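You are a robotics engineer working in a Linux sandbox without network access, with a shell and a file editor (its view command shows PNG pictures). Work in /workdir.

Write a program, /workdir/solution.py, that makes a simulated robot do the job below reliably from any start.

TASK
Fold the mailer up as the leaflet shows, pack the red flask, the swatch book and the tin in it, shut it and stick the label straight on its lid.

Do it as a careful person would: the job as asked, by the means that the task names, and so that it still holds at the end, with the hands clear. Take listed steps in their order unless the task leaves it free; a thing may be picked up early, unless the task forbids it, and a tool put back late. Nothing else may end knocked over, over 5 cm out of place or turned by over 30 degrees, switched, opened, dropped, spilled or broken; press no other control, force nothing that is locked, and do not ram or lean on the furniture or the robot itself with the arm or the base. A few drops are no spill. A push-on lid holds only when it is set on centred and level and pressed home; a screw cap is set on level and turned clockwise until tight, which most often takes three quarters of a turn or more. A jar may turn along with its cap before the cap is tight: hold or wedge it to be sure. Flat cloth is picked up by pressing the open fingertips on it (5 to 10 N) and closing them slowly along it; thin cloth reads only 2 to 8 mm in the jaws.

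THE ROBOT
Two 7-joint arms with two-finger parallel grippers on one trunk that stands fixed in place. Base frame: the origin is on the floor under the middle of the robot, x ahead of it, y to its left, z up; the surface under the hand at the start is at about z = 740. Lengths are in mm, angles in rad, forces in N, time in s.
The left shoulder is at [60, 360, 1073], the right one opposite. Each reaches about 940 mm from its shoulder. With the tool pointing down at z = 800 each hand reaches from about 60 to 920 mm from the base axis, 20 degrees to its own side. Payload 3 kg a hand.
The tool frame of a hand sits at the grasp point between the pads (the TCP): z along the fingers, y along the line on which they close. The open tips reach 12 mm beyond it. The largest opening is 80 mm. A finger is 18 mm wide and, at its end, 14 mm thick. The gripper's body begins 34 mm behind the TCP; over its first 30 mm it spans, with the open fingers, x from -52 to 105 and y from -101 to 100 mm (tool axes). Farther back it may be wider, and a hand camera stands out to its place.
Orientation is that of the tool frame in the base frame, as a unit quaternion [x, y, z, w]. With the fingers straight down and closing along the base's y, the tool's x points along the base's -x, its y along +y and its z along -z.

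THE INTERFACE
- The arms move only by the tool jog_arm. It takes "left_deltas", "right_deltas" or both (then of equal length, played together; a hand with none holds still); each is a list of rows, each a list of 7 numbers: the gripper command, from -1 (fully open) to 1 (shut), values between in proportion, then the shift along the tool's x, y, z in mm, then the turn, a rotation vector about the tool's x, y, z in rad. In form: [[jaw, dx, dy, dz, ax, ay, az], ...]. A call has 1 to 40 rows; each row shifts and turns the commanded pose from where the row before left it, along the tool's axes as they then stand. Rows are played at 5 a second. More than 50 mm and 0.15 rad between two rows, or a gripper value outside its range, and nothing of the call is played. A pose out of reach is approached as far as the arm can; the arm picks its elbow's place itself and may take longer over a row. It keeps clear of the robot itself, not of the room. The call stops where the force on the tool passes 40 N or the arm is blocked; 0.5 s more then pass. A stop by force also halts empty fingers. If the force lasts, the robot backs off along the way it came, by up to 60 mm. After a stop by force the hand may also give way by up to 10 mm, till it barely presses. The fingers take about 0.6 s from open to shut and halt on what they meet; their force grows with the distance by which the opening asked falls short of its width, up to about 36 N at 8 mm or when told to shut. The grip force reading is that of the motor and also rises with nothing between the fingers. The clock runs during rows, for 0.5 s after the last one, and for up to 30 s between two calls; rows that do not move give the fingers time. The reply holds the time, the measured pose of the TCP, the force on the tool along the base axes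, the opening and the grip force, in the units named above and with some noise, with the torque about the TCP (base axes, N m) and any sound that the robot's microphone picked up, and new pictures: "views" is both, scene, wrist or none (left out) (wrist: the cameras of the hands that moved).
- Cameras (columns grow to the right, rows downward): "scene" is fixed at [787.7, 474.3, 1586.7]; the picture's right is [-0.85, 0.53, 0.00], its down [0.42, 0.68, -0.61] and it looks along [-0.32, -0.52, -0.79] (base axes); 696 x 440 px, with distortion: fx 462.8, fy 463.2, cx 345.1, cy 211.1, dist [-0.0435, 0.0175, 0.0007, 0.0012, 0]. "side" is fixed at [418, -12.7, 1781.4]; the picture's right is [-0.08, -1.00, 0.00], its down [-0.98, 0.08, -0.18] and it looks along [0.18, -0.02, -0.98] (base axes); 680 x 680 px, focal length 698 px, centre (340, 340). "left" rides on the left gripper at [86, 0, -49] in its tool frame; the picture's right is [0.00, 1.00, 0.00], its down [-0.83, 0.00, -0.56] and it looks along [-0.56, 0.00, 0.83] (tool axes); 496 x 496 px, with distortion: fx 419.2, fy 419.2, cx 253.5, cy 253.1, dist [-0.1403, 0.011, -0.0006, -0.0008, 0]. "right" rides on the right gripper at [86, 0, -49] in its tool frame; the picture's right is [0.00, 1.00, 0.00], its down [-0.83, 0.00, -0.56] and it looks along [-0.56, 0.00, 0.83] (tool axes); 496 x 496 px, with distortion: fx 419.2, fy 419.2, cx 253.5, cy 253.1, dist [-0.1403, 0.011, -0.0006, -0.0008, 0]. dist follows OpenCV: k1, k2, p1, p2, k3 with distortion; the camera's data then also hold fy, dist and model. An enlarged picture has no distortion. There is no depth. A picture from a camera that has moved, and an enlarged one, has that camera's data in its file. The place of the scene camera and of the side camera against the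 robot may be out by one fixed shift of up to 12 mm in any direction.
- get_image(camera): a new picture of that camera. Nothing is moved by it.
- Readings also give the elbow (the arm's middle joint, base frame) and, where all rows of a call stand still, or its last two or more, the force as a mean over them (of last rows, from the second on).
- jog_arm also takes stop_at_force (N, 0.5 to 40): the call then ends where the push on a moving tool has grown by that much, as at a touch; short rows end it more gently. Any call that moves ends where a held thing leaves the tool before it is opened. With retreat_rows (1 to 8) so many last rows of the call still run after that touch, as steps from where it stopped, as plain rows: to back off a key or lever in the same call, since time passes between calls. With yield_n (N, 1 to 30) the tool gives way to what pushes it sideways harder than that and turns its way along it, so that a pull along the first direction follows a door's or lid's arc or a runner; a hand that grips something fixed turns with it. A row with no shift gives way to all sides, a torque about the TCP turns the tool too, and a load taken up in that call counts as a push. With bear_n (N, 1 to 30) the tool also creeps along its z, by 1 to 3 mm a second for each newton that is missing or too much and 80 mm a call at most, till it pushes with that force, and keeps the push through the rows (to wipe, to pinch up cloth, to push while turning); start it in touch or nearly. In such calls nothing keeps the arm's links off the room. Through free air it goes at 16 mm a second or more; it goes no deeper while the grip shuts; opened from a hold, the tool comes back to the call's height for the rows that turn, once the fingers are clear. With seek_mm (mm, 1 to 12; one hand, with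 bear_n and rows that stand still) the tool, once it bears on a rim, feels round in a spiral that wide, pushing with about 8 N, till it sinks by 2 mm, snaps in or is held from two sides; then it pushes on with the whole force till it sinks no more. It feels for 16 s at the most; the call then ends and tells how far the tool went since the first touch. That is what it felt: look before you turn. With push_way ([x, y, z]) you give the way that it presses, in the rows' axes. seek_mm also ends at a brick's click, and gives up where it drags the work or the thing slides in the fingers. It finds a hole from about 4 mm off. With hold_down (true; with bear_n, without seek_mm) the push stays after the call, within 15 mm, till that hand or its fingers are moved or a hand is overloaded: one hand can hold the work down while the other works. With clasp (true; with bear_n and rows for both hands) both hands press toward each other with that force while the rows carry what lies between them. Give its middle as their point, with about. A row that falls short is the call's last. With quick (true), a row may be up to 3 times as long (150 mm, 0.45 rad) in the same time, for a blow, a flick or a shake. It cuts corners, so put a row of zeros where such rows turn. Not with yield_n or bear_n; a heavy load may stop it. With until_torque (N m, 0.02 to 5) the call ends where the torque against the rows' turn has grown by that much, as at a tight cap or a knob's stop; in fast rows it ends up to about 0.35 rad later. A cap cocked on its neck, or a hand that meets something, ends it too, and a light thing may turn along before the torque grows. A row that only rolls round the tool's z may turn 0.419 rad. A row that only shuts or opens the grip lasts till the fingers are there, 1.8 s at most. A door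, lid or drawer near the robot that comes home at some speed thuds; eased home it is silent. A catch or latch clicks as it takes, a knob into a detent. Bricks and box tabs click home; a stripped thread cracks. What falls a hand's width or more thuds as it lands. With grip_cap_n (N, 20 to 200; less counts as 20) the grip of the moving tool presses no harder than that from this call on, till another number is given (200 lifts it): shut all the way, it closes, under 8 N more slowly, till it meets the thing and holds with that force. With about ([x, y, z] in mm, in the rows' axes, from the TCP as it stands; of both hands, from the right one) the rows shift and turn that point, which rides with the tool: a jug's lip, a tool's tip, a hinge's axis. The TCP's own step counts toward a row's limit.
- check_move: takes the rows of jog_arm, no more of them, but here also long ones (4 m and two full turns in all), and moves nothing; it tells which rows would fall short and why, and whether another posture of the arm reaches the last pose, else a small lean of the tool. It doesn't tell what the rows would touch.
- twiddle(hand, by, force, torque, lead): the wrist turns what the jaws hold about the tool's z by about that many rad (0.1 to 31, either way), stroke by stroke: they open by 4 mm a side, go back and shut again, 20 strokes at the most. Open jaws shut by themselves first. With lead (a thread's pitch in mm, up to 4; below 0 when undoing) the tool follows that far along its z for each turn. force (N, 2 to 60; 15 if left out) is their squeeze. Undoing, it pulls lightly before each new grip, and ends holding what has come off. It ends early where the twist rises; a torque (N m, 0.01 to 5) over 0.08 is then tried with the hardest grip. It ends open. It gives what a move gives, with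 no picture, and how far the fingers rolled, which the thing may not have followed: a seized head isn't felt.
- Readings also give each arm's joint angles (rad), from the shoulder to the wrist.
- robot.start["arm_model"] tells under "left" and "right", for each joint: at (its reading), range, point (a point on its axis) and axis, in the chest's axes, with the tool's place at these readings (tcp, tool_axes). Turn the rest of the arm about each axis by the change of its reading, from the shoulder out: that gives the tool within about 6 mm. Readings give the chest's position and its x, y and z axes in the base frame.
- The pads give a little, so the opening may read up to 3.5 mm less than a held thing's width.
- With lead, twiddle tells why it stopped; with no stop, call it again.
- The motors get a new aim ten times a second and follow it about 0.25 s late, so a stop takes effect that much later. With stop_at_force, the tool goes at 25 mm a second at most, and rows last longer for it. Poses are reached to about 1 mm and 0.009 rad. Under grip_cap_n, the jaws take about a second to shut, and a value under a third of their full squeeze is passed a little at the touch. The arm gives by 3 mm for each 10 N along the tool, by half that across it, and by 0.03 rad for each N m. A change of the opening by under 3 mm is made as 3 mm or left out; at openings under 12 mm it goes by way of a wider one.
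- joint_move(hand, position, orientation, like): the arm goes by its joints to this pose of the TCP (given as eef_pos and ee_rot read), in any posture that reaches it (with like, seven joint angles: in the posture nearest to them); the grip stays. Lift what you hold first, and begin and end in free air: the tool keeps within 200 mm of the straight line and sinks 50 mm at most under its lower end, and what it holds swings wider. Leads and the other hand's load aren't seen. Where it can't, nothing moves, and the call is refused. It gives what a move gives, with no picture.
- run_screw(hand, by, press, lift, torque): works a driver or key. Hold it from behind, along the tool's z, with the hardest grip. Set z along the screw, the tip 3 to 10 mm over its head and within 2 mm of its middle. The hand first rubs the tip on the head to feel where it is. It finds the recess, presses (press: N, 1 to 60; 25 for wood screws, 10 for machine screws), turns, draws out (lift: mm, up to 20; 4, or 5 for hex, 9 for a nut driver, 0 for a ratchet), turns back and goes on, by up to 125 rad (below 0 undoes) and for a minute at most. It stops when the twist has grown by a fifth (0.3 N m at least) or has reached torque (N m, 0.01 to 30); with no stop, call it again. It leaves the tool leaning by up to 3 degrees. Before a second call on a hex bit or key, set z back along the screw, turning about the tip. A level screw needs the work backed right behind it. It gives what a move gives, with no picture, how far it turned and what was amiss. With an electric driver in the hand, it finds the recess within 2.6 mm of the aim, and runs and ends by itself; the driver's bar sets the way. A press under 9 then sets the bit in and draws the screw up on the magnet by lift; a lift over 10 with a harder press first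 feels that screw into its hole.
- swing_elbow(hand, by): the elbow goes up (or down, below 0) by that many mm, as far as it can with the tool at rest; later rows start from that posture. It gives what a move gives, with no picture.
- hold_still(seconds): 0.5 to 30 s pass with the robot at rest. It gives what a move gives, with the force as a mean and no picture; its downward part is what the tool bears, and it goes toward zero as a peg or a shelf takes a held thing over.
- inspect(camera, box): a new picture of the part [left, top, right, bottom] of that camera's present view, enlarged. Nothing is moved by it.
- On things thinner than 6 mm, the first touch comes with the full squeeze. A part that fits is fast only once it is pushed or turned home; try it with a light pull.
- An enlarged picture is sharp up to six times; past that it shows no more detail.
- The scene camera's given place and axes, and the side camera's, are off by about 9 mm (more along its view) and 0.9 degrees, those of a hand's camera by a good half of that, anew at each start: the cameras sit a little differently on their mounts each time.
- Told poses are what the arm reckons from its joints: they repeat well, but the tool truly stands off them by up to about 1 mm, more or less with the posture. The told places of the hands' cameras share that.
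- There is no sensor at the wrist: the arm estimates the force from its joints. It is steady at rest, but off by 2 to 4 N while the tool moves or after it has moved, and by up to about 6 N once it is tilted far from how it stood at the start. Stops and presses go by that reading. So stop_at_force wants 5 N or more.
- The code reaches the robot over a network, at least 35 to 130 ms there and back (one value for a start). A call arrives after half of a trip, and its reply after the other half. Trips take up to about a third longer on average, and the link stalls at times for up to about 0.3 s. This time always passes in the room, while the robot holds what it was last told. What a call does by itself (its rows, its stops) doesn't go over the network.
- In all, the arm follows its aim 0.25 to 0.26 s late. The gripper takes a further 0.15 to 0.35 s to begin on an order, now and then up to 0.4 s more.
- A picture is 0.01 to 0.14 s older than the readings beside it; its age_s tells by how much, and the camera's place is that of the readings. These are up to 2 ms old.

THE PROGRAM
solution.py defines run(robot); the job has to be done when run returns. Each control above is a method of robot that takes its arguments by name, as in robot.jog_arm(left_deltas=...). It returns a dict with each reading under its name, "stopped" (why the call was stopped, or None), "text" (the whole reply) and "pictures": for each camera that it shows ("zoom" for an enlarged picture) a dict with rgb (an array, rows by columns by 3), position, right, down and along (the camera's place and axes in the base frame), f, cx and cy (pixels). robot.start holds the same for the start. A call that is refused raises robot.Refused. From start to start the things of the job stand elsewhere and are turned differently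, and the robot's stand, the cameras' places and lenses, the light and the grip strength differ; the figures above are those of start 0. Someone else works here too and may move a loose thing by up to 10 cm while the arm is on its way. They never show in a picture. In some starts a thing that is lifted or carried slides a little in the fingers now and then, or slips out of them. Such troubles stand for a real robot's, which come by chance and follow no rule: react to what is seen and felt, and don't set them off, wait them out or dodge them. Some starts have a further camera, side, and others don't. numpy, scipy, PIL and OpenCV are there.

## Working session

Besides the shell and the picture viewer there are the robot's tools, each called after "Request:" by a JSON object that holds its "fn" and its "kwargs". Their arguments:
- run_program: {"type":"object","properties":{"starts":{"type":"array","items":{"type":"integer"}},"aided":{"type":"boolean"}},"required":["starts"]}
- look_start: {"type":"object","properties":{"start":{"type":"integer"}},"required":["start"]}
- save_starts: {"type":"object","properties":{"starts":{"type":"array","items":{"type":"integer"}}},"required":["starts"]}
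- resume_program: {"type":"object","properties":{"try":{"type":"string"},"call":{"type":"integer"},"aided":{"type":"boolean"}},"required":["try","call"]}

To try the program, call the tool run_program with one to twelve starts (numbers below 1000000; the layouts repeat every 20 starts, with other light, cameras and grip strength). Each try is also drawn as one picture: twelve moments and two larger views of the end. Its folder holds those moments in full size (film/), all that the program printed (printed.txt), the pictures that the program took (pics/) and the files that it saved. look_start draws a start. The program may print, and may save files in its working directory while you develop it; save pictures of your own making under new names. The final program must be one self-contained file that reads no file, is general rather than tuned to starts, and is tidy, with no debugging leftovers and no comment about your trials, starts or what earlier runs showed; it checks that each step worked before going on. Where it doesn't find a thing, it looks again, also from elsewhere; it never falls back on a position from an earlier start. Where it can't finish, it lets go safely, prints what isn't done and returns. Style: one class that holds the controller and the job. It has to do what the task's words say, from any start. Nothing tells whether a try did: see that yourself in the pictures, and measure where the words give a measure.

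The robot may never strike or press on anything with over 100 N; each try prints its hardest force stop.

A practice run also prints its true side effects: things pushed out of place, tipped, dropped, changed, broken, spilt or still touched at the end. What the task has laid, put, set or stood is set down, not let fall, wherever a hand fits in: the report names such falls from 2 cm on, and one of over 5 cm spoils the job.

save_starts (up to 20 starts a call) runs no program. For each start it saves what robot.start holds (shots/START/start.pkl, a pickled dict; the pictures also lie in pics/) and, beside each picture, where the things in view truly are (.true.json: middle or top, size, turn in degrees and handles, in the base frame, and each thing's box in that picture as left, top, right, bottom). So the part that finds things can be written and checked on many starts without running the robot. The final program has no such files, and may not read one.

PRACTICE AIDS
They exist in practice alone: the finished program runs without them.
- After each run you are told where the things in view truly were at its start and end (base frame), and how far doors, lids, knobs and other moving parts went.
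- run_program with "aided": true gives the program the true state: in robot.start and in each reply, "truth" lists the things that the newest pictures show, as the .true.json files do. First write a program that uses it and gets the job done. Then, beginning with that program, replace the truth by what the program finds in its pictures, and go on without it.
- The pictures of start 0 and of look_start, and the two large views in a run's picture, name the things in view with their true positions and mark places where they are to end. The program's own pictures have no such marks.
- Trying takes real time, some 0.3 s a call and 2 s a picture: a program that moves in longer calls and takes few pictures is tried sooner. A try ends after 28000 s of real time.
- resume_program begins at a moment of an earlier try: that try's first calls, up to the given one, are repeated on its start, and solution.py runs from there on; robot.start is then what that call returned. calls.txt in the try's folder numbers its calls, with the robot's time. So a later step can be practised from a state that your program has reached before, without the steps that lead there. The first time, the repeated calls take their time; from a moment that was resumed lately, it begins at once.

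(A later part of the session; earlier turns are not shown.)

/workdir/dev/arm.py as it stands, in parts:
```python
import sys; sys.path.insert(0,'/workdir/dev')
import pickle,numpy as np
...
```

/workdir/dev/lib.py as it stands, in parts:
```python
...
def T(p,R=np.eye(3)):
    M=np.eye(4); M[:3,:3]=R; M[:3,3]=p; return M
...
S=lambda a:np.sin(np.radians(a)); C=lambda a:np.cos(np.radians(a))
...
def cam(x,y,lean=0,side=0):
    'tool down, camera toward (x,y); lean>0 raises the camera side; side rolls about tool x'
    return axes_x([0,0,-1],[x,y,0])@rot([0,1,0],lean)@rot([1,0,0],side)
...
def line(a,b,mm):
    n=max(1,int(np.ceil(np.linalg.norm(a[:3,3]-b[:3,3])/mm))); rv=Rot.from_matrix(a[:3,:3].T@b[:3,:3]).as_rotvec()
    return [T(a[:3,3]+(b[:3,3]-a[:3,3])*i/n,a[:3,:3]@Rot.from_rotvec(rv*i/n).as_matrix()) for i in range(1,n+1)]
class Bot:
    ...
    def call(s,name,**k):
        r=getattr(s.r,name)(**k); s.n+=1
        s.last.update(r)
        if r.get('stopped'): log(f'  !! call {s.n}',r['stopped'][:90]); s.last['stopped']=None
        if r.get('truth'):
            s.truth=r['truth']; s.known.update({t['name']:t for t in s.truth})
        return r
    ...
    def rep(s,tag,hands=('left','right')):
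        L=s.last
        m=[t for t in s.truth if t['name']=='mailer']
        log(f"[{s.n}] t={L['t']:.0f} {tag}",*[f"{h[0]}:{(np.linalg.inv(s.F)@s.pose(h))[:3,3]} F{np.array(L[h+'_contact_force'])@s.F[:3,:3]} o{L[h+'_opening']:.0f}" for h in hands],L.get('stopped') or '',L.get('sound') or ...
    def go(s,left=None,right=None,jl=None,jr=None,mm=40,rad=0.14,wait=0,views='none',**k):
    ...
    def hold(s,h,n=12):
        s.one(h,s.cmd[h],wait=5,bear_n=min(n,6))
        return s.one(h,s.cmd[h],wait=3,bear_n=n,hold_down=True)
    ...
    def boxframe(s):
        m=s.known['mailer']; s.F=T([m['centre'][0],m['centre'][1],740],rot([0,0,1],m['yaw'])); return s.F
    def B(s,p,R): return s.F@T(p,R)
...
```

```bash
cd /workdir; cat > solution.py <<'E'
import sys; sys.path.insert(0,'/workdir/dev')
from lib import *
@exp
def run(b):
    b.boxframe(); B=b.B
    RL=cam(1,0,0,0); RR=cam(0,1,-18); x=28
    def L(y,z): return B((x,y-54,z),RL)
    b.go(right=B((x,-15,60),RR),left=L(-118,60),jl=80,jr=80)
    b.go(right=B((x,-15,21),RR),left=L(-118,18),mm=15)
    b.hold('right',18); b.rep('hold')
    z=12.7
    def P(a,r): return L(-56.5-r*C(a),z+r*S(a))
    b.go(left=[P(0,59),P(0,53.5)],mm=1.5,wait=1); b.rep('0',['left'])
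    a0=0
    for a1 in (10,20,30,45,60):
        b.go(left=[P(a,53.5-a/40) for a in np.arange(a0+2.5,a1+1,2.5)],wait=2); b.rep(f'{a1}',['left']); a0=a1
    b.go(left=L(-125,60)); b.rep('off',['left'])
    if b.known['mailer front wall']['now']<10: return
    b.go(right=[B((x,-15,40),RR),B((x,80,40),RR),B((x,80,21),RR)],mm=15)
    b.hold('right',18); b.rep('hold')
    b.boxframe()
    b.go(left=[P(22,62),*line(P(22,62),P(27,53),2)]+[P(a,53) @T([0,0,(a-25)/5.5]) for a in range(30,91,5)],wait=2); b.rep('90',['left'])
    def cyc(a1,dw=0):
        b.go(left=[P(a,41) for a in range(90,a1+1,5)],wait=2); b.rep(f'{a1}')
        if dw: b.call('hold_still',seconds=dw); b.rep('dwell',['left'])
        b.go(left=[P(a,41) for a in range(a1,89,-15)]+[L(-111,z+41)],wait=2); b.rep('off',['left'])
    cyc(100);cyc(100);cyc(100,15);cyc(115);cyc(125);cyc(135);cyc(150)
E
```

```text
(no output)
```

Request:
{"fn": "run_program", "kwargs": {"starts": [10], "aided": true}}

```text
start 10: the program ran to its end; ended at 79 s after 30 calls; force stops 0; side effects: proof box back is still touched; picture: runs/014_start10/film.png
truly, at the start (base frame, mm): mailer middle [583.0, 22.0, 742.0], turned -179.0 degrees; red flask middle [461.0, 173.0, 749.0], turned 166.0 degrees; mailer inside top [583.0, 18.0, 743.0], turned -179.0 degrees; swatch book middle [682.0, 219.0, 748.0], turned 158.0 degrees; tin middle [599.0, 242.0, 749.0], turned -56.0 degrees; label middle [673.0, -353.0, 815.0], turned -72.0 degrees; mailer right lid wing middle [484.0, -147.0, 742.0], turned to -0.0 degrees (shut 90.0, open 0.0); mailer right back ear middle [470.0, -62.0, 742.0], turned to -0.0 degrees (shut 90.0, open 0.0); mailer lid middle [586.0, -144.0, 742.0], turned to 0.0 degrees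 (shut 90.0, open 0.0); mailer tuck flap middle [587.0, -223.0, 741.0], turned to 0.0 degrees (shut 90.0, open 0.0); mailer right front ear middle [466.0, 103.0, 742.0], turned to -0.0 degrees (shut 90.0, open 0.0); mailer back wall middle [584.0, -62.0, 742.0], turned to -0.1 degrees (shut 90.0, open 0.0); mailer front wall middle [581.0, 106.0, 742.0], turned to -0.0 degrees (shut 90.0, open 0.0); mailer right outer wall middle [462.0, 20.0, 742.0], turned to -0.0 degrees (shut 90.0, open 0.0); mailer right wall top middle [431.0, 20.0, 742.0], turned to -0.0 degrees (shut 90.0, open 0.0); mailer right inner wall middle [401.0, 19.0, 742.0], turned to 0.0 degrees (shut 90.0, open 0.0)
truly, at the end (base frame, mm): mailer middle [587.0, 23.0, 742.0], turned -179.0 degrees; red flask middle [461.0, 173.0, 749.0], turned 166.0 degrees; mailer inside top [587.0, 19.0, 743.0], turned -179.0 degrees; swatch book middle [682.0, 219.0, 748.0], turned 158.0 degrees; tin middle [539.0, 190.0, 749.0], turned -54.0 degrees; label middle [673.0, -353.0, 815.0], turned -72.0 degrees; mailer back wall middle [588.0, -61.0, 741.0], turned to -0.0 degrees (shut 90.0, open 0.0); mailer right back ear middle [473.0, -61.0, 742.0], turned to 0.2 degrees (shut 90.0, open 0.0); mailer lid middle [589.0, -143.0, 742.0], turned to 0.2 degrees (shut 90.0, open 0.0); mailer front wall middle [586.0, 84.0, 768.0], turned to 79.6 degrees (shut 90.0, open 0.0); mailer right lid wing middle [487.0, -146.0, 742.0], turned to 0.1 degrees (shut 90.0, open 0.0); mailer right outer wall middle [466.0, 22.0, 742.0], turned to 0.0 degrees (shut 90.0, open 0.0); mailer right front ear middle [471.0, 83.0, 767.0], turned to -0.7 degrees (shut 90.0, open 0.0); mailer right wall top middle [435.0, 21.0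, 742.0], turned to -0.0 degrees (shut 90.0, open 0.0); mailer left back ear middle [702.0, -58.0, 742.0], turned to 0.1 degrees (shut 90.0, open 0.0); mailer left lid wing middle [691.0, -143.0, 742.0], turned to 0.0 degrees (shut 90.0, open 0.0)
truly, parts that move: mailer right lid wing turns from 90 (shut) to 0 (open) degrees: -0 at the start, -0 to 0.1 on the way, 0.1 at the end; mailer right back ear turns from 90 (shut) to 0 (open) degrees: -0 at the start, -0 to 0.2 on the way, 0.2 at the end; mailer lid turns from 90 (shut) to 0 (open) degrees: 0 at the start, 0 to 0.2 on the way, 0.2 at the end; mailer tuck flap turns from 90 (shut) to 0 (open) degrees: 0 at the start, 0 to 0 on the way, 0 at the end; mailer right front ear turns from 90 (shut) to 0 (open) degrees: -0 at the start, -10.3 to -0 on the way, -0.7 at the end; mailer back wall turns from 90 (shut) to 0 (open) degrees: -0.1 at the start, -0.1 to 0.3 on the way, -0 at the end; mailer front wall turns from 90 (shut) to 0 (open) degrees: -0 at the start, -0 to 142.6 on the way, 79.6 at the end; mailer right outer wall turns from 90 (shut) to 0 (open) degrees: -0 at the start, -0 to 0.2 on the way, 0 at the end
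```

```bash
cd /workdir; dev/L 260
```

```text
/workdir/runs/014_start10
[4] t=8 hold l:[  28.5 -171.4   18.5] F[ 3.9 -0.8  3.2] o80 r:[ 26.8 -18.3  17.6] F[ 2.6  5.8 18.9] o80   |  ([584.0, 25.0, 741.0], -179.0, 0)
[5] t=10 0 l:[  28.7 -167.3   13.1] F[ 3.4 -8.6  3.5] o79   |  ([584.0, 25.0, 741.0], -179.0, 0)
[6] t=12 10 l:[  28.7 -166.2   20.9] F[ 1.6 -9.1 -1. ] o79   | fw=8 ([584.0, 25.0, 741.0], -179.0, 0)
[7] t=14 20 l:[  28.5 -164.7   29.4] F[-0.4 -9.1 -1.5] o79   | fw=17 ([584.0, 25.0, 741.0], -179.0, 0)
[8] t=16 30 l:[  28.5 -160.4   38.4] F[  2.5 -10.4   1. ] o78   | fw=27 ([584.0, 25.0, 741.0], -179.0, 0)
[9] t=18 45 l:[  28.4 -152.    50.8] F[  3.6 -12.7   6.9] o78   | fw=44 ([584.0, 25.0, 741.0], -179.0, 0)
[10] t=20 60 l:[  27.7 -141.9   57.9] F[  4.5 -15.1   6.3] o79   | fw=54 ([585.0, 23.0, 741.0], -179.0, 0)
[11] t=21 off l:[  28.  -177.7   60.7] F[2.3 2.7 1.6] o80   | fw=24 ([585.0, 23.0, 741.0], -179.0, 0)
[14] t=27 hold l:[  28.6 -178.1   59.8] F[1.8 2.2 2.2] o80 r:[29.1 78.7 17.3] F[ 5.3  3.3 19.1] o80   | fw=24 ([585.0, 24.0, 742.0], -179.0, 0)
[15] t=32 90 l:[  27.7 -110.6   54.8] F[ 2.4 -4.1  5.4] o80   | fw=90 ([586.0, 23.0, 741.0], -179.0, 0)
[16] t=34 100 l:[  27.8 -104.1   54.6] F[-0.3 -4.2  5.8] o80 r:[30.4 81.4 17.3] F[ 2.1  2.6 17.5] o80   | fw=99 ([586.0, 23.0, 741.0], -179.0, 0)
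[17] t=36 off l:[  28.7 -164.4   53.4] F[0.9 3.  1.6] o80   | fw=50 ([586.0, 23.0, 742.0], -179.0, 0)
[18] t=37 100 l:[  28.7 -103.5   53.8] F[ 1.  -4.4  4.1] o80 r:[30.3 81.2 17.3] F[ 3.4  3.1 18. ] o80   | fw=100 ([586.0, 23.0, 742.0], -179.0, 0)
[19] t=39 off l:[  28.8 -164.7   53.1] F[2.2 1.5 1.6] o80   | fw=53 ([586.0, 23.0, 742.0], -179.0, 0)
[20] t=41 100 l:[  28.1 -103.2   53.9] F[ 1.8 -4.6  6.1] o80 r:[30.3 81.2 17.3] F[ 3.3  3.  17.9] o80   | fw=101 ([586.0, 23.0, 742.0], -179.0, 0)
[21] t=56 dwell l:[  28.1 -103.3   53.8] F[ 1.6 -3.9  6.1] o80   | fw=101 ([587.0, 23.0, 742.0], -179.0, 0)
[22] t=58 off l:[  28.3 -164.6   53.7] F[0.4 1.9 1.5] o80   | fw=59 ([587.0, 23.0, 742.0], -179.0, 0)
[23] t=60 115 l:[ 28.3 -93.2  50.6] F[-0.4 -4.6  6.2] o80 r:[30.1 81.1 17.3] F[ 2.9  2.7 17.8] o80   | fw=116 ([587.0, 23.0, 741.0], -179.0, 0)
[24] t=62 off l:[  28.8 -164.5   53.1] F[0.7 2.1 2.1] o80   | fw=63 ([587.0, 23.0, 742.0], -179.0, 0)
[25] t=65 125 l:[ 28.2 -86.6  46.4] F[ 1.  -3.3  5.9] o80 r:[30.1 81.  17.3] F[ 2.7  2.5 17.7] o80   | fw=127 ([587.0, 23.0, 741.0], -179.0, 0)
[26] t=67 off l:[  29.  -163.6   52.7] F[2.  1.  0.8] o80   | fw=69 ([587.0, 23.0, 742.0], -179.0, 0)
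[27] t=70 135 l:[ 28.2 -81.6  42. ] F[ 1.7 -4.6  6.1] o79 r:[30.1 81.  17.3] F[ 0.9  2.7 17.1] o80   | fw=136 lfe=-2 rfe=-2 ([587.0, 23.0, 741.0], -179.0, 0)
[28] t=73 off l:[  28.9 -163.9   52.4] F[1.2 0.8 2.8] o80   | fw=74 rfe=-1 ([587.0, 23.0, 742.0], -179.0, 0)
[29] t=76 150 l:[ 28.4 -77.2  36.8] F[ 3.4 -9.9 14.9] o78 r:[30.  81.1 17.3] F[ 0.6  2.9 16.7] o80   | fw=143 lfe=-10 rfe=-10 ([587.0, 23.0, 741.0], -179.0, 0)
[30] t=79 off l:[  28.4 -164.6   52.7] F[2.1 2.1 3.4] o80   | fw=80 ([587.0, 23.0, 742.0], -179.0, 0)
```

```bash
cd /workdir; ls; cat dev/lib.py; cat solution.py; ls runs
```

```text
dev
pics
runs
shots
solution.py
start0
tmp
import numpy as np, cv2, pickle, json, time
from scipy.spatial.transform import Rotation as Rot
np.set_printoptions(precision=1,suppress=True,linewidth=200)
A=lambda *v: np.array(v,float)
def unit(v):
    v=np.asarray(v,float); return v/np.linalg.norm(v)
def rot(axis,deg): return Rot.from_rotvec(unit(axis)*np.radians(deg)).as_matrix()
def T(p,R=np.eye(3)):
    M=np.eye(4); M[:3,:3]=R; M[:3,3]=p; return M
def axes(z,y):
    z=unit(z); y=np.asarray(y,float); y=unit(y-z*(y@z)); return np.column_stack([np.cross(y,z),y,z])
def axes_x(z,x):
    z=unit(z); x=np.asarray(x,float); x=unit(x-z*(x@z)); return np.column_stack([x,np.cross(z,x),z])
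S=lambda a:np.sin(np.radians(a)); C=lambda a:np.cos(np.radians(a))
DOWN=axes([0,0,-1],[0,1,0])
LOG=open('log.txt','a')
def log(*a):
    print(*a,file=LOG,flush=True)
def jawcmd(mm): return float(np.clip(1-mm/40,-1,1))
class Abort(Exception): pass
def cam(x,y,lean=0,side=0):
    'tool down, camera toward (x,y); lean>0 raises the camera side; side rolls about tool x'
    return axes_x([0,0,-1],[x,y,0])@rot([0,1,0],lean)@rot([1,0,0],side)
def exp(f):
    def run(robot):
        b=Bot(robot)
        try: f(b)
        except Abort:
            b.pic('scene','zz_scene')
    return run
def line(a,b,mm):
    n=max(1,int(np.ceil(np.linalg.norm(a[:3,3]-b[:3,3])/mm))); rv=Rot.from_matrix(a[:3,:3].T@b[:3,:3]).as_rotvec()
    return [T(a[:3,3]+(b[:3,3]-a[:3,3])*i/n,a[:3,:3]@Rot.from_rotvec(rv*i/n).as_matrix()) for i in range(1,n+1)]
class Bot:
    strict=True; F=np.eye(4)
    def __init__(s,robot):
        s.r=robot; s.last=dict(robot.start); s.n=0
        s.cmd={h:s.pose(h) for h in('left','right')}
        s.jaw={h:(1.0 if s.last[h+'_finger_force']>10 else jawcmd(s.last[h+'_opening'])) for h in('left','right')}
        s.truth=robot.start.get('truth',[]); s.known={t['name']:t for t in s.truth}
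    def pose(s,h): return T(s.last[h+'_eef_pos'],Rot.from_quat(s.last[h+'_ee_rot']).as_matrix())
    def call(s,name,**k):
        r=getattr(s.r,name)(**k); s.n+=1
        s.last.update(r)
        if r.get('stopped'): log(f'  !! call {s.n}',r['stopped'][:90]); s.last['stopped']=None
        if r.get('truth'):
            s.truth=r['truth']; s.known.update({t['name']:t for t in s.truth})
        return r
    def angles(s):
        return ' '.join(''.join(w[0] for w in t['name'].split()[1:])+'=%.0f'%t['now'] for t in sorted(s.truth,key=lambda t:t['name']) if 'now' in t and abs(t['now'])>=1)
    def rep(s,tag,hands=('left','right')):
        L=s.last
        m=[t for t in s.truth if t['name']=='mailer']
        log(f"[{s.n}] t={L['t']:.0f} {tag}",*[f"{h[0]}:{(np.linalg.inv(s.F)@s.pose(h))[:3,3]} F{np.array(L[h+'_contact_force'])@s.F[:3,:3]} o{L[h+'_opening']:.0f}" for h in hands],L.get('stopped') or '',L.get('sound') or '','|',s.angles(),(m[0]['centre'],m[0]['yaw'],m[0]['tilt']) if m else '')
    def go(s,left=None,right=None,jl=None,jr=None,mm=40,rad=0.14,wait=0,views='none',**k):
        "left/right: pose or list of poses (or (pose,jaw mm))"
        paths={h:(p if isinstance(p,list) else [p]) for h,p in(('left',left),('right',right)) if p is not None}
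        for h,j in(('left',jl),('right',jr)):
            if j is not None:
                s.jaw[h]=jawcmd(j); paths.setdefault(h,[s.cmd[h]])
        n=max(len(p) for p in paths.values())
        rows={h:[] for h in paths}; cur={h:s.cmd[h] for h in paths}
        for i in range(n):
            tg={};m=1
            for h,p in paths.items():
                w=p[min(i,len(p)-1)]; j=s.jaw[h]
                if isinstance(w,tuple): w,j=w[0],jawcmd(w[1])
                d=w[:3,3]-cur[h][:3,3]; rv=Rot.from_matrix(cur[h][:3,:3].T@w[:3,:3]).as_rotvec()
                tg[h]=(w,j,d,rv); m=max(m,int(np.ceil(np.linalg.norm(d)/mm-1e-6)),int(np.ceil(np.linalg.norm(rv)/rad-1e-6)))
            for h,(w,j,d,rv) in tg.items():
                R=cur[h][:3,:3]; j0=s.jaw[h]
                for q in range(m):
                    rows[h].append([float(j0+(j-j0)*(q+1)/m),*map(float,R.T@d/m),*map(float,rv/m)]); R=R@Rot.from_rotvec(rv/m).as_matrix()
                cur[h]=w; s.jaw[h]=j
        for h in rows: rows[h]+=[[s.jaw[h],0,0,0,0,0,0]]*wait
        N=len(next(iter(rows.values())))
        for i in range(0,N,40):
            r=s.call('jog_arm',**{h+'_deltas':v[i:i+40] for h,v in rows.items()},views=views if i+40>=N else 'none',**k)
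            if r['stopped']: break
        for h in rows:
            e=np.linalg.norm(s.pose(h)[:3,3]-cur[h][:3,3])
            if e>6 and not r['stopped'] and 'bear_n' not in k: log('  ?? off',h,round(e,1),[l for l in r['text'].split('\n') if not l.startswith(('left_','right_','chest','t:'))])
            s.cmd[h]=s.pose(h) if (e>6 or r['stopped'] or 'bear_n' in k or 'yield_n' in k) else cur[h]
            if s.strict and (e>6 and 'bear_n' not in k or r['stopped']) and 'stop_at_force' not in k: s.rep('ABORT'); raise Abort()
        return r
    def hold(s,h,n=12):
        s.one(h,s.cmd[h],wait=5,bear_n=min(n,6))
        return s.one(h,s.cmd[h],wait=3,bear_n=n,hold_down=True)
    def one(s,h,path=None,jaw=None,**k): return s.go(**{h:path,'j'+h[0]:jaw},**k)
    def pic(s,cam,name=None):
        r=s.call('get_image',camera=cam); p=r['pictures'][cam]
        if name: s.save(p,name)
        return p
    def save(s,p,name):
        cv2.imwrite(name+'.png',p['rgb'][:,:,::-1]); pickle.dump(p,open(name+'.pkl','wb'))
    def zoom(s,cam,pt,half_mm,name=None):
        c=s.r.start['pictures'].get(cam) if cam in('side','scene') and cam in s.r.start.get('pictures',{}) else s.pic(cam)
        (u,v),=project(c,[pt]); d=(np.array(pt)-c['position'])@c['along']; w=half_mm*c['f']/d
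        H,W=c['rgb'].shape[:2]
        box=[int(max(0,u-w)),int(max(0,v-w)),int(min(W,u+w)),int(min(H,v+w))]
        p=s.call('inspect',camera=cam,box=box)['pictures']['zoom']
        if name: s.save(p,name)
        return p
    def boxframe(s):
        m=s.known['mailer']; s.F=T([m['centre'][0],m['centre'][1],740],rot([0,0,1],m['yaw'])); return s.F
    def B(s,p,R): return s.F@T(p,R)
def project(c,P):
    P=np.asarray(P,float)-c['position']; z=P@c['along']; x=P@c['right']/z; y=P@c['down']/z
    if c.get('dist') is not None:
        k1,k2,p1,p2,k3=c['dist']; r2=x*x+y*y; g=1+r2*(k1+r2*(k2+r2*k3))
        x,y=x*g+2*p1*x*y+p2*(r2+2*x*x),y*g+p1*(r2+2*y*y)+2*p2*x*y
    return np.stack([c['cx']+c['f']*x,c['cy']+c.get('fy',c['f'])*y],-1)
def rectify(c,F,x0,x1,y0,y1,z,s=2):
    X,Y=np.meshgrid(np.arange(x0,x1,1/s),np.arange(y1,y0,-1/s))
    P=np.stack([X,Y,X*0+z],-1)@F[:3,:3].T+F[:3,3]; uv=project(c,P).astype('float32')
    return cv2.remap(c['rgb'],uv[...,0],uv[...,1],cv2.INTER_CUBIC)
def lookpose(target,direction,dist,right):
    "tool pose whose camera looks at target along direction"
    a=unit(direction); r=np.asarray(right,float); r=unit(r-a*(r@a)); d=np.cross(a,r)
    C=np.column_stack([r,d,a]); Ct=np.column_stack([[0,1,0],unit([-.8265,0,-.563]),unit([-.563,0,.8265])])
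    R=C@Ct.T
    return T(np.asarray(target)-a*dist-R@A(86,0,-49),R)
import sys; sys.path.insert(0,'/workdir/dev')
from lib import *
@exp
def run(b):
    b.boxframe(); B=b.B
    RL=cam(1,0,0,0); RR=cam(0,1,-18); x=28
    def L(y,z): return B((x,y-54,z),RL)
    b.go(right=B((x,-15,60),RR),left=L(-118,60),jl=80,jr=80)
    b.go(right=B((x,-15,21),RR),left=L(-118,18),mm=15)
    b.hold('right',18); b.rep('hold')
    z=12.7
    def P(a,r): return L(-56.5-r*C(a),z+r*S(a))
    b.go(left=[P(0,59),P(0,53.5)],mm=1.5,wait=1); b.rep('0',['left'])
    a0=0
    for a1 in (10,20,30,45,60):
        b.go(left=[P(a,53.5-a/40) for a in np.arange(a0+2.5,a1+1,2.5)],wait=2); b.rep(f'{a1}',['left']); a0=a1
    b.go(left=L(-125,60)); b.rep('off',['left'])
    if b.known['mailer front wall']['now']<10: return
    b.go(right=[B((x,-15,40),RR),B((x,80,40),RR),B((x,80,21),RR)],mm=15)
    b.hold('right',18); b.rep('hold')
    b.boxframe()
    b.go(left=[P(22,62),*line(P(22,62),P(27,53),2)]+[P(a,53) @T([0,0,(a-25)/5.5]) for a in range(30,91,5)],wait=2); b.rep('90',['left'])
    def cyc(a1,dw=0):
        b.go(left=[P(a,41) for a in range(90,a1+1,5)],wait=2); b.rep(f'{a1}')
        if dw: b.call('hold_still',seconds=dw); b.rep('dwell',['left'])
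        b.go(left=[P(a,41) for a in range(a1,89,-15)]+[L(-111,z+41)],wait=2); b.rep('off',['left'])
    cyc(100);cyc(100);cyc(100,15);cyc(115);cyc(125);cyc(135);cyc(150)
002_start5
003_start0
004_start5
005_start5
006_start5
007_start5
008_start5
009_start5
010_start5
011_start5
012_start5
013_start10
014_start10
```

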